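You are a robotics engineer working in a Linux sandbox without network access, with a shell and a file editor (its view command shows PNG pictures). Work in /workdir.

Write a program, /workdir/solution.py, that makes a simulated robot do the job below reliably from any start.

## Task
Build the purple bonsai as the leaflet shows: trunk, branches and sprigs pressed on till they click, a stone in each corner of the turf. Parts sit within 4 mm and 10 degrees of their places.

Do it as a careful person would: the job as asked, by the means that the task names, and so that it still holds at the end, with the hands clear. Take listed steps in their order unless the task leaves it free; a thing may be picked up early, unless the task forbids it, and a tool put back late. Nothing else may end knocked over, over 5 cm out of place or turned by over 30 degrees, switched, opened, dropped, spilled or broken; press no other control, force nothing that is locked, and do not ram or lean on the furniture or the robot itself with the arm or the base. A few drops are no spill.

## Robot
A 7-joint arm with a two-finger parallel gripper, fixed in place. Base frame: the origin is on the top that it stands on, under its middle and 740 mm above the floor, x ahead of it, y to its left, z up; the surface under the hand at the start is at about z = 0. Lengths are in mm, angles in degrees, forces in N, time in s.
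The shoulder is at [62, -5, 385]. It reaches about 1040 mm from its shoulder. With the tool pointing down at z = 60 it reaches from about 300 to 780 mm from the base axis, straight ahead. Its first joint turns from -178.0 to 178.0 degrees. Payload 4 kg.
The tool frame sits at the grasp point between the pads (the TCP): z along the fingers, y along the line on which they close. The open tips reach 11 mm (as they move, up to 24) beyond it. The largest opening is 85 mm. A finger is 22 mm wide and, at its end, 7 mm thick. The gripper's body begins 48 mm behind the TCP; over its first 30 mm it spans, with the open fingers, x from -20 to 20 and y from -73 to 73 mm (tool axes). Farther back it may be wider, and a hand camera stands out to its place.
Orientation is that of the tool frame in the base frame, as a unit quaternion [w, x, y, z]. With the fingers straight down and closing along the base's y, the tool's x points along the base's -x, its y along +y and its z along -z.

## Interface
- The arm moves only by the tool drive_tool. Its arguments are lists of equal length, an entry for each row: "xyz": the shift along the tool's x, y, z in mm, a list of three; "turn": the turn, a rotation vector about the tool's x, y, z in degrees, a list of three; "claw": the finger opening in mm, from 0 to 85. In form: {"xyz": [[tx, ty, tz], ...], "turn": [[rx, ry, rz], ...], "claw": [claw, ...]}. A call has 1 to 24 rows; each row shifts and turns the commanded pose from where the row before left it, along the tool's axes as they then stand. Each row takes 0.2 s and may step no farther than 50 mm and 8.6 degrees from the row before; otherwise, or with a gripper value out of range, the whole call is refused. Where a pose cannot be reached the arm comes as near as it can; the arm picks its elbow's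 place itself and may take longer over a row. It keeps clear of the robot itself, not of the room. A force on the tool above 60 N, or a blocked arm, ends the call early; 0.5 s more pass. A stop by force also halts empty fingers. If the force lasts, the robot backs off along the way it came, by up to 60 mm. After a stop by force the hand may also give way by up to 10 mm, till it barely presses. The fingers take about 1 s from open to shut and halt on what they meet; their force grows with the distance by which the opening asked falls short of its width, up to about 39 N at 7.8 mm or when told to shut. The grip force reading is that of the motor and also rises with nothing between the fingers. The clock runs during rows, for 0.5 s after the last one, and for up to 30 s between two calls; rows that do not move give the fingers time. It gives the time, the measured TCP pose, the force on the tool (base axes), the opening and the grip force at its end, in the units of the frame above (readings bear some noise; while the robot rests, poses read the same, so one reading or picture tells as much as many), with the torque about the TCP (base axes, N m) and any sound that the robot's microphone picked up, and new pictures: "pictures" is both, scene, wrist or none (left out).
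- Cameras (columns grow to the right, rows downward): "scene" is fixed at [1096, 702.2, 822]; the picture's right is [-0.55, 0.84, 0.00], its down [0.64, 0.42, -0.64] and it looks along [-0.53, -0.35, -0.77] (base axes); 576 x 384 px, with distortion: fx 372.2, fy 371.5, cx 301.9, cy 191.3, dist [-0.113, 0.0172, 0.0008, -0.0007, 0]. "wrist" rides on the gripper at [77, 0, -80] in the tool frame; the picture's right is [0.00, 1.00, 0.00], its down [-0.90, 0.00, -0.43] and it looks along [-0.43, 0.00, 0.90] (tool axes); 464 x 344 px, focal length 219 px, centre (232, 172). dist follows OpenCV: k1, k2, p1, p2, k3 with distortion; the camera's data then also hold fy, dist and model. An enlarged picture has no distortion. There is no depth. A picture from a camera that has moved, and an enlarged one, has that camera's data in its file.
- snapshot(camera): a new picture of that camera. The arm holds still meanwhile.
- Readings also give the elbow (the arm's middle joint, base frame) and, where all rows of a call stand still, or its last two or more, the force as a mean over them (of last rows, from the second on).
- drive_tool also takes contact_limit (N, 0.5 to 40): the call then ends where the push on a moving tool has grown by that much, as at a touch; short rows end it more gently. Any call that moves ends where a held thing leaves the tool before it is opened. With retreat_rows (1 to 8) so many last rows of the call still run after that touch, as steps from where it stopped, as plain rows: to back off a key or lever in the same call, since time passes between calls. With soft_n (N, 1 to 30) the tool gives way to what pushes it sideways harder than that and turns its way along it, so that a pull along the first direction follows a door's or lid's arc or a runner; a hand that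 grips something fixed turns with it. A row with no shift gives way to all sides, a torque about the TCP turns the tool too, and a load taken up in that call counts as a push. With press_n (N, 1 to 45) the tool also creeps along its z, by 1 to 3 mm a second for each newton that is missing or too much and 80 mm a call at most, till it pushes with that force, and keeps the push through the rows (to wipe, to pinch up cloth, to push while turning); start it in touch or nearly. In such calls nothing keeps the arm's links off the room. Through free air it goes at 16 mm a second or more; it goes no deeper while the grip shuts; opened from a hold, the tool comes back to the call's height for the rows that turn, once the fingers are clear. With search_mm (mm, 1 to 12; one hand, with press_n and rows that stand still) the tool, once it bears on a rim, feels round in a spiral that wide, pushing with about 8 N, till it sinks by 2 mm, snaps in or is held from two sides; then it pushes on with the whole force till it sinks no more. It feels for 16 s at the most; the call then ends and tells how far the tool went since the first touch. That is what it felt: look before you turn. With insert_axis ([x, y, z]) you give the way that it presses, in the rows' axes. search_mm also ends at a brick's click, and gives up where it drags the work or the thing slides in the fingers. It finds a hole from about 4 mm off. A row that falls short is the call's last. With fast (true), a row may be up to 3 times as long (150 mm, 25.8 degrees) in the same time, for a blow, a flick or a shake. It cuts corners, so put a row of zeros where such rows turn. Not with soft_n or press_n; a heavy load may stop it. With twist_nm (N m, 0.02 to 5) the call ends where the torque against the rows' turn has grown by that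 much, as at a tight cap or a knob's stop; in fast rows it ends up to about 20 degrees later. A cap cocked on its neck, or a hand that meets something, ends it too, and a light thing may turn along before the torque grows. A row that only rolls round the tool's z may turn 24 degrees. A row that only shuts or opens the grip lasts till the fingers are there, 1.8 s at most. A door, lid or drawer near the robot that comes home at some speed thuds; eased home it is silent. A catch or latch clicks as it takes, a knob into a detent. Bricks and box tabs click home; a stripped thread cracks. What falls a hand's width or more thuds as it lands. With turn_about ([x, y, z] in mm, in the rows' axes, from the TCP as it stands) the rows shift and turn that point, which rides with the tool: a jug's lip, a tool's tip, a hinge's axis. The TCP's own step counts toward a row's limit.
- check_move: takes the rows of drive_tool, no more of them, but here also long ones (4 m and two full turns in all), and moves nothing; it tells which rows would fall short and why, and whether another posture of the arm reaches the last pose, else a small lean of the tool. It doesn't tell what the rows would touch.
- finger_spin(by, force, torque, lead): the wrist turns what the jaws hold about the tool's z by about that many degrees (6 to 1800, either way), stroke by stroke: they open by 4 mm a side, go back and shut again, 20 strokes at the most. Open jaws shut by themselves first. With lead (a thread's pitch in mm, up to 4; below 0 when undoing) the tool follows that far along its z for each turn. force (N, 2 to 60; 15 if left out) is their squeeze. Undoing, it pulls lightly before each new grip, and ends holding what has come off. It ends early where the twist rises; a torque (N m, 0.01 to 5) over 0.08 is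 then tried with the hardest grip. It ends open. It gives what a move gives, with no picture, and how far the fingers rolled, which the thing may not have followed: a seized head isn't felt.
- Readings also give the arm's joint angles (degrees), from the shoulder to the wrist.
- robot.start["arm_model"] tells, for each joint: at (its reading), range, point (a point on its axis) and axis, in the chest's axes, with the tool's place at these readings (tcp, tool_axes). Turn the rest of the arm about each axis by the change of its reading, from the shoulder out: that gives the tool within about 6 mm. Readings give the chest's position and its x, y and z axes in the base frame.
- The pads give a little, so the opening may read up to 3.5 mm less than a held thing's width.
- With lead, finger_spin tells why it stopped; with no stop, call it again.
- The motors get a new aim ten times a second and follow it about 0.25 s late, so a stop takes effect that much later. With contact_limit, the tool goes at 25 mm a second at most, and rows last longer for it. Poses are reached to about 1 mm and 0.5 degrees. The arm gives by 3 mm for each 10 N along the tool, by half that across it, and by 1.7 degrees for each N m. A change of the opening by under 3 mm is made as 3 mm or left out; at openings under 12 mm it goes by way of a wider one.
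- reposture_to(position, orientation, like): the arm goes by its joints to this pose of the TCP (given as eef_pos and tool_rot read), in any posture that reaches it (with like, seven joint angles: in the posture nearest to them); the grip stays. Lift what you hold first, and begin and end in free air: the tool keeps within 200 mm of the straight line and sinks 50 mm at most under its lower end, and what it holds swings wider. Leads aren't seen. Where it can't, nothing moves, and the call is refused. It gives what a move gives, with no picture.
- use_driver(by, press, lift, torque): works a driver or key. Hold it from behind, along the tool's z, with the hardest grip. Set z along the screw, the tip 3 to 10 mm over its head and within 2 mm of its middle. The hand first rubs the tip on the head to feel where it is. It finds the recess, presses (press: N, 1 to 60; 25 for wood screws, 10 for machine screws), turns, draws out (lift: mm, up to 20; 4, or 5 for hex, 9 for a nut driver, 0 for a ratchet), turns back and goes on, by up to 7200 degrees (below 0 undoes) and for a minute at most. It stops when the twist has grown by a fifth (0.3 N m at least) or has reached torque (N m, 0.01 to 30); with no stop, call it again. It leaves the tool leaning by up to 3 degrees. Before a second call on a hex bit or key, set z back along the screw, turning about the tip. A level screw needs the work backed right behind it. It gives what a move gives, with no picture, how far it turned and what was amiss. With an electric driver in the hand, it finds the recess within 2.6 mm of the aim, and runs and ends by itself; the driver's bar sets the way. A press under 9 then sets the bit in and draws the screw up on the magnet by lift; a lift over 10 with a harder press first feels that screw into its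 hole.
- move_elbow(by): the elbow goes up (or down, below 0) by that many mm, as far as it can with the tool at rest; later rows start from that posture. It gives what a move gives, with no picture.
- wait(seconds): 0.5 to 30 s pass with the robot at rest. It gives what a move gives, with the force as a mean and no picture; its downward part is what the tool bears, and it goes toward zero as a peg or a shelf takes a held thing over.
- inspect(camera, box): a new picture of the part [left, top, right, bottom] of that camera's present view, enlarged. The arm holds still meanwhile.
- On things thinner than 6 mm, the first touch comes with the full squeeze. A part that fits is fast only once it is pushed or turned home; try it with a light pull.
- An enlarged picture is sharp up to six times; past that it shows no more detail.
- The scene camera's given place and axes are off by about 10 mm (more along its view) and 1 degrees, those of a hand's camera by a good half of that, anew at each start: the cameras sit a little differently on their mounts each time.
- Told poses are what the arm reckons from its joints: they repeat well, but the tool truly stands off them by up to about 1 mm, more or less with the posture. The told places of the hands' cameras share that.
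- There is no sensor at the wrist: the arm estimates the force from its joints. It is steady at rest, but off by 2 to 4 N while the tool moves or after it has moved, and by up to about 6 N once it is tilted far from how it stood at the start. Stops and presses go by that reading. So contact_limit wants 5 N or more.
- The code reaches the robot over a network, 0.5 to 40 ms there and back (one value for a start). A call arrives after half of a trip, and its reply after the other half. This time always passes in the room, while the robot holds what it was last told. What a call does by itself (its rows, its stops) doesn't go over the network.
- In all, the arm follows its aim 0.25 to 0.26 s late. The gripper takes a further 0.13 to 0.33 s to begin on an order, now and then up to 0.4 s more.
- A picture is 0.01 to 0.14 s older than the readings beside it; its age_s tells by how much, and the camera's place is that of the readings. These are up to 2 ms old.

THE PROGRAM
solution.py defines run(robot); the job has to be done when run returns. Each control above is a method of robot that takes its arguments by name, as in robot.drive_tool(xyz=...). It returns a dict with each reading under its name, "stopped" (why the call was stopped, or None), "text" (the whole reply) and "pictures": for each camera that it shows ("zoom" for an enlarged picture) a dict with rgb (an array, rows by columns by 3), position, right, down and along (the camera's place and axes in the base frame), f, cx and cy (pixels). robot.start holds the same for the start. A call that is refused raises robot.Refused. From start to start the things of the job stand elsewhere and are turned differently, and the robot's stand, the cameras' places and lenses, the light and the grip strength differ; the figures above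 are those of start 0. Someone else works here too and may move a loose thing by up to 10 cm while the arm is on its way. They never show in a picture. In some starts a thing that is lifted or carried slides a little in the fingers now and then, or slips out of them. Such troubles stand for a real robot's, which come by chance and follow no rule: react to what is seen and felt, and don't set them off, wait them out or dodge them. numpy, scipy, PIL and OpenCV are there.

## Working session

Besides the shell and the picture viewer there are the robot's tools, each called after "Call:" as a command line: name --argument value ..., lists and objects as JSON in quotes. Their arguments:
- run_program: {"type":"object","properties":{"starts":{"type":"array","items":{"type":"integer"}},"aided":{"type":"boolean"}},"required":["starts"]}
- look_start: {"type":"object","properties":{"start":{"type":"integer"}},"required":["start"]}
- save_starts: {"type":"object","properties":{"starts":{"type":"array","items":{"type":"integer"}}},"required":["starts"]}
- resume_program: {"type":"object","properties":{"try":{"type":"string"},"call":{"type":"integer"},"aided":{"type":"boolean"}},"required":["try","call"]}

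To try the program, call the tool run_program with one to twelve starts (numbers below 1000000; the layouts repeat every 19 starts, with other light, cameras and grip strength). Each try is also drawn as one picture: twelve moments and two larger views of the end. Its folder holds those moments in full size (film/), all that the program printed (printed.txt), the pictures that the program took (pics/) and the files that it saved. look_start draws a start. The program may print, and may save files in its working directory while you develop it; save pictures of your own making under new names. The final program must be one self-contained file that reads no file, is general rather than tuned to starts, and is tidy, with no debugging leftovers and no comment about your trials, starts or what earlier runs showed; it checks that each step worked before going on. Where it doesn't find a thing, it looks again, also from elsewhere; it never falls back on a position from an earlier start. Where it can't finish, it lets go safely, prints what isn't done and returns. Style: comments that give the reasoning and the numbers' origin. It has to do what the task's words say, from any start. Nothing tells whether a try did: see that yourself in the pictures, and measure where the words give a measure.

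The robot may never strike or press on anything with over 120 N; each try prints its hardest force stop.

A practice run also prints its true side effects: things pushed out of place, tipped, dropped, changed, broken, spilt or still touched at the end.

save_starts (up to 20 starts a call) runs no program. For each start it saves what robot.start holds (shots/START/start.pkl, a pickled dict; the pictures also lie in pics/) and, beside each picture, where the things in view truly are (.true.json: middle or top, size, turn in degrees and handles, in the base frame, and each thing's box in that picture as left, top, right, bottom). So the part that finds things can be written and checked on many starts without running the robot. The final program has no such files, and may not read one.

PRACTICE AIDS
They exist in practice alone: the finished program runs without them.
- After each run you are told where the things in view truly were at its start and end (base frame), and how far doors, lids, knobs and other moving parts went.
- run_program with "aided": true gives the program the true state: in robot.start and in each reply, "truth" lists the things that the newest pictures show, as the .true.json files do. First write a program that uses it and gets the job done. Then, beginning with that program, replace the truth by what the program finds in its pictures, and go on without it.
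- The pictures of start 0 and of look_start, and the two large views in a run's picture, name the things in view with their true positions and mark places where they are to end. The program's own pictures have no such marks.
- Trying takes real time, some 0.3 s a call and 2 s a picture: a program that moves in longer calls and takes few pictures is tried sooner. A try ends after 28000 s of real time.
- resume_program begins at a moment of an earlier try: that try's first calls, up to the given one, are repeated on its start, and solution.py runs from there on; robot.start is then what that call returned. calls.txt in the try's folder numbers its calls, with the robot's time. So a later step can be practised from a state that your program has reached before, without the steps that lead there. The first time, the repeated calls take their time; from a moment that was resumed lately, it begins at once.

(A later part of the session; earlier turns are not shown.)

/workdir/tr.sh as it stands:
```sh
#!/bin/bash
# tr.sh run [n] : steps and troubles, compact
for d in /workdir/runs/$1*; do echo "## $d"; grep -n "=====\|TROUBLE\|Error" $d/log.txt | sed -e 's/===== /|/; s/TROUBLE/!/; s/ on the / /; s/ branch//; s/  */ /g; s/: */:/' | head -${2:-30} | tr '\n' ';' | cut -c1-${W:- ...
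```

```bash
cd /workdir; cat src/20_vision*
```

```text
# ---------------------------------------------------------------- pictures and model fitting

# The hand camera's nominal place and axes (right, down, along) in the tool frame, from the robot's description.
NOMINAL_MOUNT = pose([77, 0, -80], frame_zy([-0.4305, 0, 0.9026], [-0.9026, 0, -0.4305]))
MOUNT_PLAY = np.array([6, 6, 12, 0.7, 0.7, 0.7])  # its mounting error, from the same source
ARM_PLAY = np.array([0.3, 0.3, 0.3, 0.05, 0.05, 0.05])  # how far a told tool pose is off, from posture to posture
SCENE_PLAY = np.array([1, 1, 1, 0.1, 0.1, 0.1])  # the same for the scene camera, once it is calibrated

# For each colour, the mix of red, green and blue that drops across its outline against wood, turf or black.
COLOUR_MIX = {
    "black": (-0.7, -0.3, 0), "white": (0, 0.2, 0.8), "grey": (0.5, 0, 0.5), "green": (-1.0, 1.3, -0.3),
    "red": (0.8, -1.0, 0.2), "yellow": (0.4, 0.6, -1.2), "blue": (-0.7, 0, 0.7),
    "stone": (0, 0, 0), "lilac": (0, 0, 0),  # told by their hue instead, as their shaded sides are darker than the table
    "hidden": (0, 0, 0),  # hides what is behind it, but its own outline is not trusted
}
COLOURS = list(COLOUR_MIX)


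def colour_masks(rgb):
    """How far each pixel is inside each colour class. Ratios of channels stand changes of light: the wood has
    red : green : blue of about 1 : 0.83 : 0.61, its shadows are browner, and white has 1 : 0.97 : 0.9."""
    r, g, b = cv2.split(cv2.GaussianBlur(rgb, (0, 0), 0.6) + 5)
    bright = max(np.percentile(r[::4, ::4], 85), 150)
    warm = (b / r)[::4, ::4][(r > 0.6 * bright)[::4, ::4]]
    warm = warm[(warm > 0.45) & (warm < 0.76)]
    pale = 1.25 * np.clip(np.median(warm) if warm.size > 300 else 0.62, 0.57, 0.68)  # between wood and white, in this light
    # A stem has 1.45 : 1 : 1.3 in the light, but 1.35 to 1.8 : 1 : 0.97 in its crown's shade; leaves are deeper purple.
    lilac = np.maximum((np.minimum(r, b) / g - 1.1) / 0.07, np.minimum.reduce([(b / g - 0.86) / 0.06, (r / g - 1.24) / 0.06, (2.1 - r / b) / 0.2]))
    return dict(
        white=np.minimum.reduce([(b / r - pale) / 0.04, (r / g - 0.87) / 0.04, (g / bright - 0.55) / 0.08]),
        black=np.minimum((0.55 - r / bright) / 0.08, (0.3 * r + 4 - np.abs(r - b)) / 5),
        wood=np.minimum.reduce([(pale - b / r) / 0.04, (1 - g / r) / 0.03, (g / r - 0.6) / 0.05, (r / bright - 0.4) / 0.08]),
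        lilac=lilac,
        purple=(np.minimum(r, b) / g - 1.55) / 0.15,
        stem=np.minimum(lilac, (1.6 - (r + b) / 2 / g) / 0.07),
        pallor=b / r * np.clip(r / bright / 0.6, 0, 1),  # not a class: stones are paler than the table, boards less pale
        green=(g / np.maximum(r, b) - 1.07) / 0.07,
        red=np.minimum((r / np.maximum(g, b) - 1.85) / 0.2, (r - 60) / 15),
        yellow=np.minimum.reduce([(g / b - 2.1) / 0.25, (g / r - 0.68) / 0.04, (r - 70) / 15]),
        blue=np.minimum((b / r - 1.5) / 0.2, (g / r - 1.1) / 0.1))


class View:
    """A picture with its camera, and the body of the robot, which hides things in it. The hand camera's views
    also know the tool pose they were taken from."""

    def __init__(self, picture, screen, tool=None, mount=None):
        self.rgb = picture["rgb"].astype(np.float32)
        self.size = np.array(self.rgb.shape[1::-1])
        self.focal = np.array([picture["f"], picture.get("fy", picture["f"])])
        self.centre = np.array([picture["cx"], picture["cy"]]) - 0.5  # told from the corner of the first pixel
        self.dist = np.array(picture.get("dist", [0] * 5), float)
        self.tool, self.screens = tool, [screen]
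        self.pose = told_camera(picture) if tool is None else tool @ mount
        self.play = SCENE_PLAY if tool is None else ARM_PLAY
        self.masks = {}

    def behind(self, screens):
        """The same view with more things in it that only hide others."""
        view = copy(self)
        view.screens, view.masks = self.screens + screens, {}
        return view

    def mask(self, colour):
        """A picture that is 1 where the colour is, -1 where it is not, and 0 where the view is hidden."""
        if not self.masks:
            free = (paint(self, [])[0] < 0).astype(np.float32)
            self.masks = {name: np.clip(value, -1, 1) * free for name, value in colour_masks(self.rgb).items()}
            self.masks["open"] = free
        return self.masks[colour]

    def probe(self, colour, points, leeway=0):
        """The colour's mask at these points; 0 outside the picture. With leeway, it falls off over so many mm."""
        pixels, depth = self.project(points)
        if not leeway:
            return sample(self.mask(colour), pixels, 0) * (depth > 5)
        if (colour, "distance") not in self.masks:
            self.masks[colour, "distance"] = cv2.distanceTransform((self.mask(colour) <= 0).astype(np.uint8), cv2.DIST_L2, 3)
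        miss = sample(self.masks[colour, "distance"], pixels) * depth / self.focal[0]
        return np.maximum(1 - 2 * miss / leeway, -1) * self.probe("open", points)

    def blobs(self, colour, least=3):
        """Middles and areas of the patches of a colour, the largest first."""
        _, _, stats, middles = cv2.connectedComponentsWithStats((self.mask(colour) > 0).astype(np.uint8))
        order = 1 + np.argsort(-stats[1:, cv2.CC_STAT_AREA])
        order = order[stats[order, cv2.CC_STAT_AREA] >= least]
        return middles[order], stats[order, cv2.CC_STAT_AREA]

    def project(self, points):
        """Pixels and depths of points."""
        local = (points - self.pose[:3, 3]) @ self.pose[:3, :3]
        depth = local[..., 2]
        flat = local[..., :2] / np.maximum(depth, 1.0)[..., None]
        if self.dist.any():
            r2 = np.minimum(np.sum(flat ** 2, -1, keepdims=True), 2.0)
            flat = flat * (1 + self.dist[0] * r2 + self.dist[1] * r2 ** 2)
        return flat * self.focal + self.centre, depth

    def rays(self, pixels):
        bent = (np.asarray(pixels, float) - self.centre) / self.focal
        flat = bent
        for _ in range(8 if self.dist.any() else 0):
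            r2 = np.sum(flat ** 2, -1, keepdims=True)
            flat = bent / (1 + self.dist[0] * r2 + self.dist[1] * r2 ** 2)
        return unit(np.concatenate([flat, np.ones_like(flat[..., :1])], -1) @ self.pose[:3, :3].T)

    def on_level(self, pixels, z):
        """Where the rays of these pixels meet the level z."""
        rays = self.rays(pixels)
        return self.pose[:3, 3] + rays * ((z - self.pose[2, 3]) / np.minimum(rays[..., 2], -0.02))[..., None]

    def shows(self, points, border=2):
        pixels, depth = self.project(points)
        return (depth > 5) & np.all((pixels >= border) & (pixels <= self.size - 1 - border), -1)


def told_camera(picture):
    axes = np.stack([picture["right"], picture["down"], picture["along"]], 1)
    return pose(picture["position"], Rotation.from_matrix(axes).as_matrix())


def sample(image, pixels, outside=None):
    """The image's values at pixel positions of any shape, interpolated."""
    flat = np.ascontiguousarray(np.clip(pixels, -1e4, 1e4), np.float32).reshape(-1, 2)
    width = 1024  # remap wants a two-dimensional map of moderate size
    grid = np.zeros((len(flat) // width + 1, width, 2), np.float32)
    grid.reshape(-1, 2)[:len(flat)] = flat
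    mode = dict(borderMode=cv2.BORDER_REPLICATE) if outside is None else dict(borderValue=(outside,) * 4)
    values = cv2.remap(image, grid, None, cv2.INTER_LINEAR, **mode)
    return values.reshape((-1,) + image.shape[2:])[:len(flat)].reshape(pixels.shape[:-1] + image.shape[2:])


def ring(centre, radius, count=32):
    return np.asarray(centre, float) + radius * heading(np.arange(count) * 360.0 / count)


def drum(x, y, low, high, radius, top_radius=None, count=32):
    """The corners of an upright cylinder or cone."""
    return np.vstack([ring([x, y, low], radius, count), ring([x, y, high], top_radius or radius, count)])


def block(xs, ys, zs):
    return np.array([[x, y, z] for x in xs for y in ys for z in zs], float)


class Shape:
    """What a thing looks like: convex solids (colour, corners) and black limbs, chains of balls (x, y, z, radius)."""

    def __init__(self, solids, limbs=()):
        self.solids = [(COLOURS.index(colour), np.asarray(corners, float)) for colour, corners in solids]
        self.limbs = [np.asarray(limb, float) for limb in limbs]

    def pieces(self, eye):
        """Convex pieces (colour, corners) that have the thing's outline as seen from this point of its frame."""
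        out = list(self.solids)
        circle = ring([0, 0, 0], 1.0, 16)
        for limb in self.limbs:
            facing = frame_zy(limb[:, :3] - eye, unit([0.31, 0.83, 0.47]))
            discs = limb[:, None, :3] + limb[:, 3, None, None] * (circle @ np.swapaxes(facing, 1, 2))
            out += [(COLOURS.index("black"), discs[k:k + 2].reshape(-1, 3)) for k in range(len(limb) - 1)]
        return out


class Body:
    """A shape at a pose: in the base frame or, if held, in the tool frame. A fit may move it by about `play`
    (three shifts, three turns, one standard deviation, along its frame's parent axes); None keeps it still."""

    def __init__(self, shape, at, play=None, held=False, pivot=(0, 0, 0)):
        self.shape, self.pose, self.held, self.pivot = shape, at, held, np.array(pivot, float)
        self.play = None if play is None else np.array(play, float)
        self.match, self.seen, self.spread = 0.0, 0, np.full(6, np.inf)

    def placed(self, view):
        return view.tool @ self.pose if self.held else self.pose


def screen_of(solids, at=np.eye(4), held=False):
    return Body(Shape([("hidden", corners) for corners in solids]), at, held=held)


def paint(view, bodies):
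    """Paints the pieces of the bodies and the view's screens from far to near. Returns the picture of piece numbers (-1: none) and the pieces
    as (body number, piece number, colour, corners, pixels, outline's corner numbers)."""
    pieces = []
    for number, body in enumerate(bodies + view.screens):
        T = body.placed(view)
        for index, (colour, corners) in enumerate(body.shape.pieces(apply(inv(T), view.pose[:3, 3]))):
            colour = colour if number < len(bodies) else COLOURS.index("hidden")
            corners = apply(T, corners)
            pixels, depth = view.project(corners)
            if depth.min() > 5 and (pixels.max(0) > 0).all() and (pixels.min(0) < view.size).all():
                hull = cv2.convexHull(pixels.astype(np.float32), returnPoints=False)[:, 0]
                pieces.append((norm(corners - view.pose[:3, 3]).max(), (number, index, colour, corners, pixels, hull)))
    pieces = [piece for _, piece in sorted(pieces, key=lambda p: -p[0])]
    label = np.full(view.size[::-1], -1, np.int32)
    for k, (_, _, _, _, pixels, hull) in enumerate(pieces):
        cv2.fillConvexPoly(label, np.round(np.clip(pixels[hull], -3e4, 3e4) * 16).astype(np.int32), k, shift=4)
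    return label, pieces


def outline(view, bodies, spacing=4.0):
    """Points along the visible outlines, a few pixels apart, as a dict of arrays; None if there are none."""
    label, pieces = paint(view, bodies)
    rows = []
    for k, (number, index, colour, corners, pixels, hull) in enumerate(pieces):
        if COLOURS[colour] == "hidden" or len(hull) < 3:
            continue
        after = np.roll(hull, -1)
        side = pixels[after] - pixels[hull]
        length = norm(side)
        ends = np.cumsum(length)
        along = np.arange((k * 0.618 % 1) * spacing, ends[-1], spacing)
        edge = np.searchsorted(ends, along)
        share = 1 - (ends[edge] - along) / np.maximum(length[edge], 1e-9)
        rows.append(np.column_stack([
            corners[hull[edge]] + share[:, None] * (corners[after[edge]] - corners[hull[edge]]),
            unit(side[edge, ::-1] * [1, -1]), np.tile([number, index, colour], (len(edge), 1)),
            hull[edge], after[edge], share]))
    if not rows:
        return None
    rows = np.vstack(rows)
    rows = rows[view.shows(rows[:, :3], 5)]
    pixels, normal, colour = view.project(rows[:, :3])[0], rows[:, 3:5], rows[:, 7]
    colour_of = np.array([p[2] for p in pieces] + [-1])

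    def colour_at(offset):
        u, v = np.round(pixels + offset * normal).astype(int).T
        return colour_of[label[v, u]]

    # Only edges count that have the piece's colour on their inside and another one outside.
    outside, hidden = colour_at(1.6), COLOURS.index("hidden")
    keep = (colour_at(-1.2) == colour) & (outside != hidden) & (outside != colour) & (colour_at(3.5) != colour)
    if not keep.any():
        return None
    rows, mixes = rows[keep], np.array(list(COLOUR_MIX.values()))
    return dict(point=rows[:, :3], normal=rows[:, 3:5], body=rows[:, 5].astype(int), piece=rows[:, 6].astype(int),
                stone=rows[:, 7] == COLOURS.index("stone"), lilac=rows[:, 7] == COLOURS.index("lilac"),
                mix=mixes[rows[:, 7].astype(int)] - mixes[outside[keep]], corners=rows[:, 8:10].astype(int), share=rows[:, 10])


def measure_outline(view, bodies, reach):
    """The outline's points, each with how far outside it (pixels, within reach mm) the picture has its edge,
    how clear that edge is (0 to 1) and how that distance changes as the point moves (pixels per mm)."""
    o = outline(view, bodies)
    if o is None:
        return None
    pixels, depth = view.project(o["point"])
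    o["scale"] = view.focal[0] / depth
    step = np.maximum(reach * o["scale"] / 10, 0.4)
    ticks = np.arange(-12, 13)
    line = sample(view.rgb, pixels[:, None] + (step[:, None] * ticks)[..., None] * o["normal"][:, None])

    def fall(profile):
        return np.pad(profile[:, :-4] + profile[:, 1:-3] - profile[:, 3:-1] - profile[:, 4:], ((0, 0), (2, 2)), "edge") / 2

    drop = fall(np.einsum("nkc,nc->nk", line, o["mix"]))
    r, g, b = (line[o["stone"]] + 5).transpose(2, 0, 1)
    drop[o["stone"]] = 250 * fall(b / np.maximum(r, g)) + 0.3 * np.abs(fall(g))
    r, g, b = (line[o["lilac"]] + 8).transpose(2, 0, 1)
    hue = 200 * fall((r + b) / 2 / g)
    drop[o["lilac"]] = hue + np.clip(0.4 * np.abs(fall(g)), 0, 3 * np.maximum(hue, 0))
    best = np.clip(np.argmax(drop * np.exp(-0.5 * (ticks / 9) ** 2), 1), 3, 21)
    left, middle, right = (drop[np.arange(len(best)), best + k] for k in (-1, 0, 1))
    fine = np.clip(0.5 * (right - left) / np.maximum(2 * middle - left - right, 1e-3), -1, 1)
    o["offset"] = (ticks[best] + fine) * step
    o["clear"] = np.clip((middle / np.minimum(step / 0.7, 1) - 8) / 30, 0, 1)  # grain makes drops of up to 8 levels
    slope = np.sum(o["normal"] * (pixels - view.centre) / view.focal, 1)
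    o["pull"] = o["scale"][:, None] * (np.column_stack([o["normal"], -slope]) @ view.pose[:3, :3].T)
    return o


def twist_rows(o, rows, about, axes=np.eye(3)):
    """How the offsets of these rows change with a shift (mm) and a turn (degrees) about a point, along given axes."""
    pull = o["pull"][rows]
    return np.hstack([pull @ axes, np.radians(np.cross(o["point"][rows] - about, pull)) @ axes])


def fit(bodies, views, reaches=(3, 2, 1.2, 0.8, 0.6), mount=None):
    """Moves the bodies till their outlines lie on the pictures' edges, searching less far in each round.
    Each view's tool pose may give a little. With a mount, that is fitted too and returned."""
    count = len(bodies)
    first_view = 6 * count + 6
    play = np.concatenate([np.full(6, 1e-4) if b.play is None else b.play for b in bodies]
                          + [MOUNT_PLAY if mount is not None else np.full(6, 1e-4)]
                          + [np.r_[view.play, 0.4] for view in views])  # the last: blur fattens outlines, in pixels
    state = np.zeros(len(play))
    starts, tools = [b.pose for b in bodies], [v.tool for v in views]
    cameras = [v.pose for v in views]
    first_mount = mount
    for reach in list(reaches) + [None]:
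        H, g = np.diag(play ** -2.0), -state / play ** 2
        good, seen = np.zeros(count), np.zeros(count)
        for k, view in enumerate(views):
            o = measure_outline(view, bodies, reach or reaches[-1])
            if o is None:
                continue
            J = np.zeros((len(o["offset"]), len(play)))
            column = first_view + 7 * k
            for number, body in enumerate(bodies):
                rows = o["body"] == number
                J[rows, 6 * number:6 * number + 6] = twist_rows(
                    o, rows, apply(body.placed(view), body.pivot), view.tool[:3, :3] if body.held else np.eye(3))
                if not body.held:
                    J[rows, column:column + 6] = -twist_rows(o, rows, (cameras[k] if tools[k] is None else tools[k])[:3, 3])
            if view.tool is not None:
                J[:, 6 * count:first_view] = -twist_rows(o, slice(None), view.pose[:3, 3], view.tool[:3, :3])
            J[:, column + 6] = np.hypot(1, 0.6 * o["scale"])  # and the models are too fat or lean by some 0.2 mm
            error = o["offset"] - state[column + 6] * J[:, column + 6]
            width = np.maximum(0.3 * (reach or reaches[-1]) * o["scale"], 0.5)
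            weight = o["clear"] / (1 + (error / width) ** 2) ** 2 / np.maximum(width, 1.0) ** 2
            H += J.T @ (J * weight[:, None])
            g += J.T @ (weight * error)
            np.add.at(good, o["body"], (o["clear"] > 0.2) & (np.abs(error) < np.maximum(0.55 * o["scale"], 0.9)))
            np.add.at(seen, o["body"], 1)
        if reach is None:
            break
        state += np.linalg.solve(H, g)
        for number, body in enumerate(bodies):
            body.pose = nudged(starts[number], state[6 * number:6 * number + 6], apply(starts[number], body.pivot))
        if mount is not None:
            mount = nudged(first_mount, state[6 * count:first_view])
        for k, view in enumerate(views):
            give = state[first_view + 7 * k:]
            if tools[k] is None:
                view.pose = nudged(cameras[k], give)
            else:
                view.tool = nudged(tools[k], give)
                view.pose = view.tool @ (inv(tools[k]) @ cameras[k] if mount is None else mount)
    spread = np.sqrt(np.diag(np.linalg.inv(H)))
    for number, body in enumerate(bodies):
        body.seen, body.match = int(seen[number]), good[number] / max(seen[number], 1)
        body.spread = spread[6 * number:6 * number + 6]
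    for view, tool, camera in zip(views, tools, cameras):
        view.fitted = view.pose
        view.tool, view.pose = tool, camera if mount is None or tool is None else tool @ mount
    return mount
```

```bash
cd /workdir; cat src/30_hand* src/70_find* src/72_find*
```

```text
# ---------------------------------------------------------------- the gripper

def tip_depth(opening):
    """How far the fingertips reach beyond the TCP: they ride on 57 mm links, from 11 mm when open to 24 when shut."""
    return np.sqrt(57.15 ** 2 - (opening / 2 - 5.5) ** 2) - 32.55


@lru_cache(None)
def hand_boxes(opening):
    """The hand as boxes (low corner, high corner) in the tool frame, measured in pictures of it. Pads come first."""
    h, t = opening / 2, tip_depth(opening)
    finger = [[(-11, h, t - 38), (11, h + 6.5, t)],  # pad
              [(-8, h + 6.5, t - 38), (8, h + 14, t - 6)],  # the finger behind it
              [(-19.5, h, t - 56), (19.5, h + 17, t - 38)],  # inner knuckle
              [(-14, h + 17, t - 56), (14, h + 33, t - 39)],  # outer knuckle
              [(-20, h, -95), (20, max(h + 33, 66), t - 56)]]  # linkage
    boxes = []
    for low, high in finger:
        boxes += [[low, high], [(low[0], -high[1], low[2]), (high[0], -low[1], high[2])]]
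    boxes += [[(-20, -43, -95), (20, 43, -48)],  # palm
              [(-32, -40, -100), (32, 40, -62)],  # housing
              [(-38, -38, -250), (38, 38, -92)],  # wrist
              [(-57, -19, -122), (-36, 19, -80)],  # box on the wrist's back
              [(36, -20, -125), (101, 20, -74)],  # hand camera and its bracket
              [(30, -47, -178), (82, 47, -125)]]  # the arm's own camera housing
    return np.array(boxes, float)


@lru_cache(None)
def hand_corners(opening):
    return np.vstack([block(*box.T) for box in hand_boxes(opening)])


def hand_body(opening):
    """The fingers and the palm as the hand camera sees them: they hide a little more than their boxes."""
    solids = [block(*zip(low - 1, high + 1)) for low, high in hand_boxes(round(opening))[:8]]
    solids.append(block((-20, 26), (-85, 85), (-56, -46)))
    return screen_of(solids, held=True)


def robot_body(kin, q, opening):
    """The whole robot as the scene camera sees it, with room for that camera's own error."""
    tool, points, _ = kin.chain(q)
    ball = np.vstack([drum(0, 0, -45, 45, 40, count=8), ring([0, 0, 0], 60, 8)])
    joints = [[60, 0, 140], points[1], points[3], points[5], tool[:3, 3] - 220 * tool[:3, 2]]
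    solids = [np.vstack([ball + a, ball + b]) for a, b in zip(joints, joints[1:])]
    solids += [apply(tool, block(*zip(low - 3, high + 3))) for low, high in hand_boxes(round(opening))]
    solids += [block((-97, 123), (-135, 220), (50, 104)), drum(-55, 175, 100, 600, 35, count=8)]
    return screen_of(solids)


def gap_to_balls(tools, opening, balls, boxes=slice(None), most=40.0):
    """For each tool pose, the least distance (up to `most`) from the hand's boxes to the balls (x, y, z, radius)."""
    gaps = np.full(len(tools), most)
    low, high = hand_boxes(opening)[boxes].astype(np.float32).transpose(1, 0, 2)
    for first in range(0, len(tools), 256):
        some = tools[first:first + 256]
        local = apply(inv(some), balls[:, :3]).astype(np.float32)
        roomy = (most + balls[:, 3:]).astype(np.float32)
        which, ball = np.nonzero(np.all((local > low.min(0) - roomy) & (local < high.max(0) + roomy), -1))
        points, least = local[which, ball], np.full(len(which), np.inf, np.float32)
        for a, b in zip(low, high):
            outside = np.maximum(np.maximum(a - points, points - b), 0)
            least = np.minimum(least, np.einsum("nk,nk->n", outside, outside))
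        np.minimum.at(gaps, first + which, np.sqrt(least) - balls[ball, 3])
    return gaps


# ---------------------------------------------------------------- finding things
# A thing is first found by probes, points that should (weight > 0) or should not show a colour; then its outline is fitted.

def probe_score(poses, probes, views):
    return sum(weight * view.probe(colour, apply(poses, points)).mean(-1) for view in views for colour, points, weight in probes)


def climb(poses, rate, play, pivot=np.zeros(3), seeds=8, rounds=7, tries=50):
    """Betters the best of these poses by ever smaller random steps. Returns poses and scores, the best first."""
    random = np.random.default_rng(0)
    scores = np.concatenate([rate(poses[k:k + 4000]) for k in range(0, len(poses), 4000)])
    poses = poses[np.argsort(-scores)[:seeds]]
    for k in range(rounds):
        six = random.normal(size=(len(poses), tries, 6)) * play * 0.7 ** k
        six[:, 0] = 0
        turns = rot(six[..., 3:].reshape(-1, 3)).reshape(len(poses), tries, 3, 3) @ poses[:, None, :3, :3]
        tried = pose(apply(poses, pivot)[:, None] + six[..., :3] - turns @ pivot, turns)
        scores = rate(tried.reshape(-1, 4, 4)).reshape(len(poses), tries)
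        poses, scores = tried[np.arange(len(poses)), scores.argmax(1)], scores.max(1)
    order = np.argsort(-scores)
    return poses[order], scores[order]


def distinct(poses, count, mm, degrees):
    """The first few poses that differ from each other."""
    kept = []
    for T in poses:
        if len(kept) < count and all(np.any(np.greater(gap(T, other), (mm, degrees))) for other in kept):
            kept.append(T)
    return kept


def level_poses(places, turn_step):
    """Upright poses at each of these places, turned every way."""
    turns = axis_turns(UP, np.arange(0, 360, turn_step))
    return pose(np.reshape(places, (-1, 1, 3)), turns).reshape(-1, 4, 4)


def around(place, reach, step):
    ticks = np.arange(-reach, reach + 1, step)
    return place + block(ticks, ticks, [0])


def sheet(across, up):
    """Points on the leaflet, which leans back by 30 degrees. Its origin is the middle of its lower edge; it faces -y."""
    return block(across, [0], up) @ np.array([EX, EY, heading(90, 60)])


def edge_probes(points, outward, steps):
    """Wood on the inside of an edge, and none outside it."""
    return [("wood", np.vstack([points + side * step * np.asarray(outward) for step in steps]), -0.5 * side) for side in (-1, 1)]


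# The leaflet is 421 x 306 mm and stands about 460 mm behind the table's front edge, nearly square to it.
LEAFLET_PROBES = [("white", sheet(np.linspace(-196, 196, 9), np.linspace(16, 294, 7)), 1.0),
                  ("white", np.vstack([sheet((-226, 226), np.linspace(0, 306, 7)), sheet(np.linspace(-210, 210, 9), (-12, 322))]), -0.7),
                  *edge_probes(block(np.linspace(-450, 450, 13), [-460], [0]), -EY, (25, 45, 70))]
# The table is 1280 x 700 mm. Its origin is the middle of its front edge; the robot stands at its +x end.
TABLE_HALF, TABLE_DEPTH = 640.0, 700.0
TABLE_PROBES = [*edge_probes(block(np.linspace(-600, 600, 25), [0], [0]), -EY, (4, 10, 20, 40)),
                *edge_probes(block([TABLE_HALF], np.linspace(30, 250, 6), [0]), EX, (8, 20, 50, 100)),
                *edge_probes(block([-TABLE_HALF], np.linspace(30, 600, 12), [0]), -EX, (8, 20, 50, 100))]
PLANTER_PROBES = [("green", block(np.linspace(-88, 88, 8), (-42, -26, 26, 42), [60]), 1.0),
                  ("white", np.vstack([block(np.linspace(-100, 100, 9), (-65.5, 65.5), [RIM]), block((-110.5, 110.5), (-40, 0, 40), [RIM])]), 1.0),
                  ("green", rounded(125, 80, 20, RIM), -0.5)]
DISC_PROBES = [("green", block((-25, -21, -17), (-6, 0, 6), [64.6]), -1.0), ("green", block((17, 21, 25), (-6, 0, 6), [62]), 1.0)]


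def find_planter(views):
    """Near one of the largest green patches. Its two ends are not told apart yet."""
    places = [place * [1, 1, 0] for view in views for place in view.on_level(view.blobs("green", 60)[0][:4], 60)
              if 200 < norm(place[:2]) < 1000]
    if not places:
        return None
    poses, scores = climb(level_poses([around(place, 30, 15) for place in places], 12),
                          lambda T: probe_score(T, PLANTER_PROBES, views), np.array([10, 10, 0, 0, 0, 6]), seeds=16, rounds=9)
    return poses[0] if scores[0] > 1.2 else None


def find_leaflet(views, planter):
    """It stands within 400 mm of the planter and faces it."""
    poses = level_poses(around(planter[:3, 3] * [1, 1, 0], 400, 40), 8)
    seen_from_it = apply(inv(poses), planter[:3, 3])
    poses = poses[(seen_from_it[:, 1] < -60) & (seen_from_it[:, 1] > -460)]
    poses, scores = climb(poses, lambda T: probe_score(T, LEAFLET_PROBES, views), np.array([25, 25, 0, 0, 0, 4]), seeds=16, rounds=9)
    return poses[0] if scores[0] > 0.8 else None


def find_table(views, leaflet):
    poses = leaflet @ pose(block(np.arange(-300, 301, 30), np.arange(-500, -420, 15), [0]))
    return climb(poses, lambda T: probe_score(T, TABLE_PROBES, views), np.array([20, 20, 0, 0, 0, 4]), rounds=9)[0][0]


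def calibrate_scene(view, planter):
    """The scene camera's true pose: first by the planter's coarse place in its picture, then by its outline."""
    seen = climb(planter @ pose(around(np.zeros(3), 60, 15)), lambda T: probe_score(T, PLANTER_PROBES, [view]),
                 np.array([10, 10, 0, 0, 0, 2]))[0][0]
    view.pose, view.play = shifted(view.pose, (planter - seen)[:3, 3]), np.array([15, 15, 15, 1, 1, 1])
    body = Body(PLANTER.shape, planter)
    fit([body], [view], (12, 8, 5, 3, 2, 1.2, 0.8))
    log("scene match", body.match)  # DEV
    return view.fitted if body.match > 0.4 else None


def pallor_step(view, inner, outer, full):
    """How much paler the outer points look than the inner ones, from -1 to 1."""
    seen = (view.probe("open", inner) > 0.99) & (view.probe("open", outer) > 0.99)
    return np.clip((view.probe("pallor", outer) - view.probe("pallor", inner)) / full, -1, 1) * seen


def find_board(kind, views, places):
    """A board is told from the table by its slightly warmer colour. Its stripes mimic edges, so the steel pegs decide."""
    a, b = kind.core[-1, :2]
    ticks = np.linspace(-0.9, 0.9, 10)
    edge = np.vstack([block((-a, a), b * ticks, [BOARD_TOP]), block(a * ticks, (-b, b), [BOARD_TOP])])
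    outward = np.where(np.abs(edge) >= [a, b, 99], np.sign(edge), 0)
    pegs = np.array(kind.pins)

    def steps(T, inner, outer, full):
        inner, outer = apply(T, inner), apply(T, outer)
        return np.array([pallor_step(view, inner, outer, full) * (np.abs(view.probe("pallor", outer) - 0.62) < 0.3)
                         * (view.probe("pallor", inner) > 0.3) * (view.probe("lilac", inner) < 0) for view in views])

    def rate(T, widths, peg_weight):
        score = np.mean([steps(T, edge - w * outward, edge + w * outward, 0.06).mean((0, 2)) for w in widths], 0)
        if peg_weight:
            spots = np.minimum(*(np.abs(steps(T, pegs, pegs + side * EY, 0.12)) for side in (-14, 14)))
            score += peg_weight * spots.mean((0, 2))
        return score

    poses = level_poses(places, 10)
    poses = climb(poses[poses[:, 1, 0] >= 0], lambda T: rate(T, (8, 18, 35), 0), np.array([10, 10, 0, 0, 0, 4]), seeds=40, rounds=4, tries=30)[0]
    turns = axis_turns(UP, np.add.outer((0, 180), np.arange(-6, 7, 2)).ravel())
    near = pose(block(np.arange(-40, 41, 4), np.arange(-8, 9, 4), [0])[:, None], turns).reshape(-1, 4, 4)
    poses = np.vstack([T @ near for T in distinct(poses, 3, 25, 7)])
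    poses, scores = climb(poses, lambda T: rate(T, (3, 8), 1), np.array([3, 3, 0, 0, 0, 1]), seeds=20, rounds=5, tries=30)
    log(kind.name, poses[0, :2, 3], "score %.2f" % scores[0])  # DEV
    return Part(kind, poses[0]) if scores[0] > 0.2 else None


def pick_peaks(points, votes, views, radius, need):
    """The points that most views vote for (views x points). Each one that is taken explains the votes along its rays."""
    peaks = []
    while True:
        total = np.where((votes > 0.4).sum(0) >= need, votes.sum(0), -np.inf)
        if not len(total) or total.max() < 0.6 * need:
            return peaks
        peak = points[total.argmax()]
        peaks.append(peak)
        for row, view in zip(votes, views):
            behind = norm(np.cross(points - peak, unit(peak - view.pose[:3, 3]))) < radius
            row[behind] = np.minimum(row[behind], 0)
        votes[:, norm(points - peak) < 1.2 * radius] = -1


def facing(view, points, radius, count):
    """Round each point, a ring that faces the camera."""
    axes = frame_zy(points - view.pose[:3, 3], view.pose[:3, 1])
    return points[:, None] + ring([0, 0, 0], radius, count) @ np.swapaxes(axes, 1, 2)


def open_mean(view, values, points):
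    """The mean over those points that are not hidden; it fades if most of them are."""
    return values.sum(-1) / np.maximum(view.probe("open", points).sum(-1), 0.55 * points.shape[-2])


def crown_votes(view, points):
    inner, outer = np.concatenate([facing(view, points, 8, 4), facing(view, points, 18, 12)], 1), facing(view, points, 29, 12)
    return open_mean(view, view.probe("lilac", inner), inner) - 0.5 * np.maximum(view.probe("purple", outer), 0).mean(-1)


STEM_PROBES = np.vstack([ring([0, 0, z], 3, 4) for z in (3, 8, 13)])


def find_sprigs(views, places):
    """Crowns first (lying, propped up or standing), then the way each stem points."""
    points = (places[:, None] + np.outer((21, 32, 43), UP)).reshape(-1, 3)
    points = points[sum(view.probe("lilac", points) > 0 for view in views) >= min(2, len(views))]
    votes = np.array([crown_votes(view, points) for view in views]).reshape(len(views), -1)
    return [pose_sprig(views, crown, np.unique(places[norm((places - crown)[:, :2]) < 25, 2]))
            for crown in pick_peaks(points, votes, views, 27, min(2, len(views)))]


def pose_sprig(views, crown, levels):
    """Its crown is a drum, so it nearly always lies flat on one of these levels, or stands on either end."""

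    def rate(T):
        stem = apply(T, STEM_PROBES)
        score = -0.3 * np.maximum(2 + levels[0] - stem[..., 2].min(-1), 0) - 0.3 * np.maximum(16 + levels[0] - apply(T, CROWN)[:, 2], 0)
        for view in views:
            beyond = view.probe("stem", apply(T, ring([0, 0, -7], 3, 4))).mean(-1)
            in_sight = norm(np.cross(T[:, :3, 2], unit(crown - view.pose[:3, 3]))) > 0.7
            in_sight |= T[:, :3, 2] @ (crown - view.pose[:3, 3]) > 0
            shown = (view.probe("lilac", stem) + view.probe("stem", stem)).mean(-1) - 0.3 * beyond
            score += 2 * crown_votes(view, apply(T, CROWN)) + np.where(in_sight, shown, np.minimum(shown + 1, 1))
        return score / len(views)

    def best(stems, heights, play, handicap=0.0):
        """The probes only come near: a clear outline of the stem counts as well."""
        axes = frame_zy(stems, unit([0.31, 0.83, 0.47]))
        poses = np.vstack([pose(np.r_[crown[:2], z] - axes @ CROWN, axes) for z in heights])
        poses, scores = climb(poses, rate, np.array(play), CROWN, seeds=6, tries=40)
        sprig = Part(SPRIG, poses[0], np.maximum(0.6 * np.array(play), 0.3))
        fit([sprig], nearest, (4, 3, 2, 1.2, 0.8))
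        return scores[0] + sprig.match * min(sprig.seen / 20, 1) - handicap, sprig

    nearest = sorted((view for view in views if view.probe("open", crown[None])[0] > 0.5),
                     key=lambda view: norm(view.pose[:3, 3] - crown) / view.focal[0])[:4]
    azimuths = np.arange(0, 360, 10)
    ways = [best(heading(azimuths), levels + 21, [3, 3, 0, 0, 0, 10]), best([UP], levels + 43, [3, 3, 0, 0, 0, 0]),
            best([-UP], levels + 17, [3, 3, 0, 0, 0, 0]),
            best(np.vstack([heading(azimuths, e) for e in (-35, 0, 35)]), [crown[2]], [3, 3, 4, 10, 10, 10], 0.45)]
    DEV["sprig"] = [w[0] for w in ways]  # DEV
    return max(ways, key=lambda way: way[0])[1]


def stone_votes(view, points):
    inner, outer = facing(view, points, 6.5, 10), facing(view, points, 23, 10)
    return np.minimum(-open_mean(view, pallor_step(view, inner, outer, 0.1), outer), open_mean(view, view.probe("white", inner), inner))


def find_stones(views, places):
    points = places + 10 * UP
    points = points[sum(view.probe("white", points) > 0 for view in views) >= min(2, len(views))]
    votes = np.array([stone_votes(view, points) for view in views]).reshape(len(views), -1)
    return [pose_stone(views, middle - 10 * UP) for middle in pick_peaks(points, votes, views, 20, min(2, len(views)))]


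def pose_stone(views, foot):
    """The votes follow the lit side and may be 8 mm off. The steepest views show the cleanest outline."""
    views = [view for view in views if view.probe("open", foot[None] + 10 * UP)[0] > 0.5]
    views = sorted(views, key=lambda view: -unit(view.pose[:3, 3] - foot)[2])[:3]
    rough = Part(STONE, pose(foot), (8, 8, 0.1, 0.1, 0.1, 40))
    fit([rough], views, (12, 10, 8, 6, 5))
    stones = [Part(STONE, rough.pose @ T, (3, 3, 0.1, 0.3, 0.3, 25)) for T in level_poses([0, 0, 0], 45)]
    for stone in stones:
        fit([stone], views, (5, 4, 3, 2, 1.2, 0.8))
    return max(stones, key=lambda stone: stone.match)


@lru_cache(None)
def probes_of(kind):
    """Rows of colour, points, weight, and the leeway in mm that a collar's far side calls for."""
    black = np.vstack([limb[::2, :3] for limb in kind.shape.limbs] + [[0, 0, 16], [0, 0, 22]])
    return [("black", black, 2.0, 0), ("green", np.array(kind.pins) + 6 * UP, 0.35 * len(kind.pins), 2),
            *((colour, np.array([middle], float), 0.5, 12) for colour, middle in kind.collars.items())]


def black_score(kind, poses, views, leeway):
    """A collar that is not seen may just be hidden by the part itself, so that counts little against a pose."""
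    score = 0
    for colour, points, weight, more in probes_of(kind):
        points = apply(poses, points)
        for view in views:
            score += weight * np.maximum(view.probe(colour, points, leeway + more), -0.3 if colour in kind.collars else -1).mean(-1)
    return score / len(views)


def find_spots(views, colour, level, allowed):
    """Places where the views agree on a small patch of this colour; collars may show in one view only."""
    spots = [(view, view.blobs(colour)[0][:40]) for view in views]
    points = np.vstack([view.on_level(pixels, level + z) for view, pixels in spots for z in range(4, 110, 5)])
    points = points[allowed(points)]
    points = points[np.all([view.probe("black", points, 40) + view.probe("open", points) > -0.2 for view in views], 0)]
    votes = np.array([np.maximum(view.probe(colour, points, 8), -0.1) for view in views]).reshape(len(views), -1)
    return pick_peaks(points, votes, views, 12, min(2 if colour == "green" else 1, len(views)))[:14 if colour == "green" else 3]


ANY_TURN = Rotation.random(2000, random_state=0).as_matrix()


def black_candidates(kind, views, spots, level, allowed):
    """Hangs the part by its pins and collars on the spots of their colours, turned every way, and fits the best poses."""

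    def rate(T, leeway):
        lowest = (apply(T, kind.balls[::5, :3])[..., 2] - kind.balls[::5, 3]).min(-1) - level  # it lies there or on a board
        return black_score(kind, T, views, leeway) - 0.04 * np.maximum(np.abs(lowest - 7) - 7 - leeway / 2, 0)

    hooks = [("green", pin + 6 * UP) for pin in kind.pins] + list(kind.collars.items())
    poses = [pose(place - ANY_TURN @ hook, ANY_TURN) for colour, hook in hooks for place in spots[colour]]
    if not poses:
        return []
    poses = np.vstack(poses)
    lowest = apply(poses, np.array([[0, 0, 10], *kind.pins]))[..., 2].min(-1) - level
    poses = poses[(lowest > -8) & (lowest < 50) & allowed(apply(poses, kind.middle))]
    if not len(poses):
        return []
    poses = climb(poses, lambda T: rate(T, 20), np.array([4, 4, 4, 8, 8, 8]), kind.middle, seeds=100, rounds=4, tries=25)[0]
    poses = climb(poses, lambda T: rate(T, 5), np.array([3, 3, 3, 4, 4, 4]), kind.middle, seeds=40, rounds=6, tries=30)[0]
    parts = [Part(kind, T) for T in distinct(poses, 4, 15, 15)]
    for part in parts:
        fit([part], views, (5, 4, 3, 2, 1.2, 0.8))
        part.rank = part.match + 0.3 * rate(part.pose[None], 5)[0]
    log(kind.name, [(round(p.rank, 2), round(p.match, 2), p.middle.round()) for p in parts])  # DEV
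    return [part for part in parts if part.match > 0.33]


def find_black_parts(kinds, views, level, allowed):
    """The branches are much alike, so each place goes to the kind that fits it best."""
    spots = {colour: find_spots(views, colour, level, allowed) for colour in {"green"}.union(*(kind.collars for kind in kinds))}
    found = []
    for part in sorted((part for kind in kinds for part in black_candidates(kind, views, spots, level, allowed)), key=lambda p: -p.rank):
        if all(other.kind is not part.kind and not overlap(part, other) for other in found):
            found.append(part)
    return found


def overlap(a, b):
    return (cKDTree(a.balls[:, :3]).query(b.balls[:, :3])[0] < 7).mean() > 0.15


HOLD_PLAY = np.array([1.2, 0.8, 1.2, 3, 5, 3])  # how far from where it was pinched a part is mostly found


def presence(part, views):
    """From -1 to 1, how well the views show a part where it is thought to be."""
    if part.kind is STONE:
        twin = Part(STONE, part.pose, (1, 1, 0.5, 1, 1, 3))
        fit([twin], views)
        return 2 * twin.match - 0.6
    if part.kind is SPRIG:
        return np.mean([crown_votes(view, apply(part.pose, CROWN)[None])[0] for view in views])
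    points = apply(part.pose, probes_of(part.kind)[0][1])
    return np.mean([open_mean(view, view.probe("black", points, 6), points) for view in views])


def find_in_hand(held, view, opening):
    """The pads centre a part, but it may roll between them, turn or slide. If it is not found near where it is
    thought to be, fits start from farther and farther off."""
    kind, pinch = held.kind, np.array([0, 0, tip_depth(opening) - 9])
    if kind is SPRIG:
        held.shape = sprig_shape(min(opening / 40, 1))
        held.pose = pose(held.pose[:3, 3], frame_zy(held.pose[:3, 2], EY))
        pinch = apply(held.pose, CROWN)
    if kind is STONE and opening < 29:  # it has turned its narrow side to the pads
        across = held.pose[:3, 1] * np.sign(held.pose[1, 1])
        held.pose = nudged(held.pose, np.r_[0, -held.middle[1], 0, np.degrees(np.cross(across, EY))], held.middle)
    random, trials = np.random.default_rng(0), []
    for count, scatter in ((1, 0), (8, 1), (20, 2)):
        for six in scatter * random.normal(size=(count, 6)) * [2, 0.3, 2, 5, 9, 5]:
            trial = Body(held.shape, nudged(held.pose, six, pinch), max(1, scatter) * HOLD_PLAY, True, apply(inv(held.pose), pinch))
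            fit([trial], [view], (6, 5, 4, 3, 2, 1.2, 0.8, 0.6))
            moved = np.r_[apply(trial.pose, trial.pivot) - pinch, rotvec(trial.pose[:3, :3] @ held.pose[:3, :3].T)] / HOLD_PLAY
            trials.append((trial.match * min(trial.seen / 14, 1) - 0.015 * norm(moved), trial))
        score, best = max(trials, key=lambda trial: trial[0])
        if score > (0.7 if kind is SPRIG else 0.5):
            break
    log("   in hand tries", len(trials), "score %.2f" % score)  # DEV
    if score > 0.25:
        held.pose, held.pivot = best.pose, best.pivot
    held.match, held.seen, held.spread = best.match, best.seen, best.spread
    return score > 0.25
```

```bash
cd /workdir; W=2600 ./tr.sh 023 60; ls runs | tail -8; du -sh runs; df -h /workdir | tail -1
```

```text
## /workdir/runs/023_start0
93:83 |stone 1;166:133 ! stone 1 is not in its place;209:155 ! the stone is not where it was;301:215 ! no way to carry the stone there;362:250 ! a straight move fell short (None);472:311 ! a straight move fell short (None);569:358 ! no way to carry the stone there;571:358 |stone 2;619:377 ! no way to carry the stone there;667:397 ! no way to carry the stone there;717:419 ! no way to carry the stone there;765:439 ! no way to carry the stone there;813:458 ! no way to carry the stone there;861:479 ! no way to carry the stone there;863:479 |stone 3;911:497 ! no way to carry the stone there;959:516 ! no way to carry the stone there;1007:536 ! no way to carry the stone there;1055:557 ! no way to carry the stone there;1114:585 ! no way to carry the stone there;1221:648 ! no way to carry the stone there;1223:648 |stone 4;1271:673 ! no way to carry the stone there;1330:704 ! no way to carry the stone there;1413:753 |trunk;1518:826 |long;1624:898 ! the planter has been moved;1692:957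 ! no long is to be found;1749:1015 ! no long is to be found;1806:1073 ! no long is to be found;1863:1131 ! no long is to be found;1920:1190 ! no long is to be found;1922:1190 |short;2043:1316 ! the short is not to be made out in the fingers;2121:1396 ! the short is not to be made out in the fingers;2228:1479 ! the short has been moved;2362:1606 ! the short does not click;2519:1723 |forked;2520:1723 ! no forked is to be found;2570:1762 ! no forked is to be found;2626:1811 ! no forked is to be found;2682:1867 ! no forked is to be found;2738:1919 ! no forked is to be found;2794:1971 ! no forked is to be found;2796:1971 |sprig 1 trunk;2918:2070 |sprig 1 short;3012:2117 ! the sprig has been moved;3042:2127 ! no way to turn the sprig over;3179:2222 ! the sprig 1 short does not go on;3306:2290 ! the sprig 1 short does not go on;3429:2348 ! the sprig 1 short does not go on;3552:2403 ! the sprig 1 short does not go on;3554:2403 |sprig 2 short;3673:2459 ! the sprig 2 short does not go on;3749:2496 ! the sprig is not to be made out in the fingers;3853:2549 ! the sprig 2 short does not go on;3859:2553 ! the arm was stopped on its way (the held thing left the tool; the commanded pose is now the measured one);3974:2610 ! the sprig 2 short does not go on;4088:2659 ! the sprig has been moved;4090:2659 |sprig 3 short;

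## /workdir/runs/023_start1
95:81 |stone 1;167:126 |stone 2;262:175 ! no way to carry the stone there;314:201 ! no way to carry the stone there;366:221 ! no way to carry the stone there;418:248 ! no way to carry the stone there;470:272 ! no way to carry the stone there;522:297 ! no way to carry the stone there;524:297 |stone 3;576:325 ! no way to carry the stone there;658:358 ! stone 3 is not in its place;727:386 ! stone 3 is not in its place;766:403 ! no way to carry the stone there;827:428 ! no way to carry the stone there;914:473 |stone 4;986:502 |trunk;1140:587 |long;1271:670 |short;1417:761 |forked;1500:816 ! the forked has slipped out of the fingers;1722:1000 |sprig 1 forked;1775:1037 ! the planter has been moved;1934:1159 ! the sprig has been moved;1975:1182 ! the sprig is not where it was;2068:1260 ! the planter has been moved;2077:1272 ! the arm was stopped on its way (the held thing left the tool; the commanded pose is now the measured one);2197:1369 ! the planter has been moved;2199:1369 |sprig 2 forked;2326:1464 |sprig 3 forked;2379:1497 ! the sprig is not to be made out in the fingers;2487:1578 ! the sprig has been moved;2526:1600 ! the sprig is not where it was;2626:1657 ! the arm was stopped on its way (the held thing left the tool; the commanded pose is now the measured one);2745:1726 ! the sprig has been moved;2780:1741 ! the sprig is not where it was;2782:1741 |sprig 1 trunk;2844:1773 |sprig 1 long;2944:1836 ! the sprig has been moved;2981:1856 ! the sprig is not where it was;3073:1909 ! the sprig has been moved;3097:1919 ! no way to turn the sprig over;3267:2026 ! the sprig has been moved;3283:2031 ! no way to turn the sprig over;3285:2031 |sprig 2 long;3435:2119 ! the sprig is not where it was;3494:2151 ! the planter has been moved;3633:2230 |sprig 3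 long;3807:2329 |sprig 1 short;3907:2386 ! the sprig has been moved;3946:2404 ! the sprig is not where it was;4105:2518 ! the sprig has been moved;4144:2534 ! the sprig is not where it was;4236:2589 ! the sprig has been moved;4273:2605 ! the sprig is not where it was;4275:2605 |sprig 2 short;4428:2700 ! the sprig has been moved;4463:2717 ! the sprig is not where it was;4580:2791 |sprig 3 short;4627:2816 ! the sprig is not to be made out in the fingers;4716:2902 |stone 2;

## /workdir/runs/023_start2
93:84 |stone 1;166:128 ! stone 1 is not in its place;211:155 ! the stone is not where it was;310:225 ! a straight move fell short (None);426:293 ! a straight move fell short (None);561:360 ! stone 1 is not in its place;603:377 ! the stone is not where it was;605:377 |stone 2;699:436 ! no way to carry the stone there;768:471 ! a straight move fell short (None);819:494 ! no way to carry the stone there;867:513 ! no way to carry the stone there;918:537 ! the stone is not where it was;1007:590 ! no way to carry the stone there;1009:590 |stone 3;1091:639 ! stone 3 is not in its place;1130:665 ! the stone is not where it was;1180:702 ! no stone is to be found;1281:785 ! the stone has been moved;1326:811 ! the stone has been moved;1373:839 ! the stone has been moved;1375:839 |stone 4;1423:862 ! the stone has been moved;1467:885 ! the stone has been moved;1510:906 ! the stone has been moved;1556:929 ! the stone has been moved;1604:963 ! the stone has been moved;1647:986 ! the stone has been moved;1649:986 |trunk;1811:1090 |long;1952:1175 |short;2057:1257 ! the short is not where it was;2105:1304 ! no short is to be found;2153:1359 ! no short is to be found;2201:1415 ! no short is to be found;2249:1471 ! no short is to be found;2297:1529 ! no short is to be found;2299:1529 |forked;2347:1585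 ! no forked is to be found;2395:1639 ! no forked is to be found;2443:1689 ! no forked is to be found;2491:1738 ! no forked is to be found;2539:1786 ! no forked is to be found;2587:1839 ! no forked is to be found;2589:1839 |sprig 1 trunk;2727:1942 ! the sprig has been moved;2768:1968 ! the sprig is not where it was;2865:2034 ! the sprig is not where it was;3010:2143 ! the sprig has been moved;3051:2168 ! the sprig is not where it was;3175:2276 ! the arm was stopped on its way (the force tool passed its limit at 75 N (the readings are from after the stop); the commanded pose is now the measured one);3177:2276 |sprig 1 long;3208:2295 ! a straight move fell short (None);3244:2315 ! the fingers did not get round the sprig;3301:2347 ! the planter has been moved;3417:2427 ! the planter has been moved;3553:2515 ! the planter has been moved;3676:2592 ! the planter has been moved;3678:2592 |sprig 2 long;3803:2675 ! the planter has been moved;

## /workdir/runs/023_start3
95:83 |stone 1;136:114 ! no way to carry the stone there;221:160 |stone 2;317:211 ! no way to carry the stone there;463:285 ! no way to carry the stone there;513:313 ! no way to carry the stone there;609:357 ! no way to carry the stone there;655:378 ! no way to carry the stone there;736:414 |stone 3;875:481 ! no way to carry the stone there;921:500 ! no way to carry the stone there;967:519 ! no way to carry the stone there;1013:538 ! no way to carry the stone there;1059:558 ! no way to carry the stone there;1105:579 ! no way to carry the stone there;1107:579 |stone 4;1157:601 ! no way to carry the stone there;1207:629 ! no way to carry the stone there;1257:659 ! no way to carry the stone there;1309:687 ! no way to carry the stone there;1361:713 ! no way to carry the stone there;1413:740 ! no way to carry the stone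 there;1415:740 |trunk;1602:875 |long;1747:968 |short;1944:1120 ! the short does not come to lie in a useful way;2139:1258 ! the short has slipped out of the fingers;2373:1415 ! the short does not click;2421:1446 ! the short is not where it was;2422:1446 ! no short is to be found;2471:1487 ! no short is to be found;2473:1487 |forked;2674:1655 |sprig 1 forked;2739:1698 |sprig 2 forked;2831:1755 |sprig 3 forked;2907:1801 |sprig 1 trunk;3003:1874 |sprig 1 long;3030:1889 ! the arm was stopped on its way (the force tool passed its limit at 68 N (the readings are from after the stop); the commanded pose is now the measured one);3072:1929 ! the sprig is not where it was;3173:2029 ! the planter has been moved;3280:2121 ! the planter has been moved;3387:2211 ! the planter has been moved;3493:2293 ! the planter has been moved;3495:2293 |sprig 2 long;3601:2365 ! the planter has been moved;3709:2427 ! the planter has been moved;3819:2493 ! the planter has been moved;3927:2551 ! the planter has been moved;4035:2613 ! the planter has been moved;4143:2678 ! the planter has been moved;4145:2678 |sprig 3 long;4253:2752 ! the planter has been moved;4357:2816 ! the planter has been moved;4463:2892 ! the planter has been moved;4569:2972 ! the planter has been moved;4677:3050 ! the planter has been moved;4783:3127 ! the planter has been moved;4785:3127 |stone 3;4860:3186 ! no way to turn the stone over;4880:3198 ! no way to turn the stone over;

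019_start0
020_start0
021_start0
022_start0
023_start0
023_start1
023_start2
023_start3
1.6G	runs
/dev/vda        252G  3.0G   79G   4% /
```

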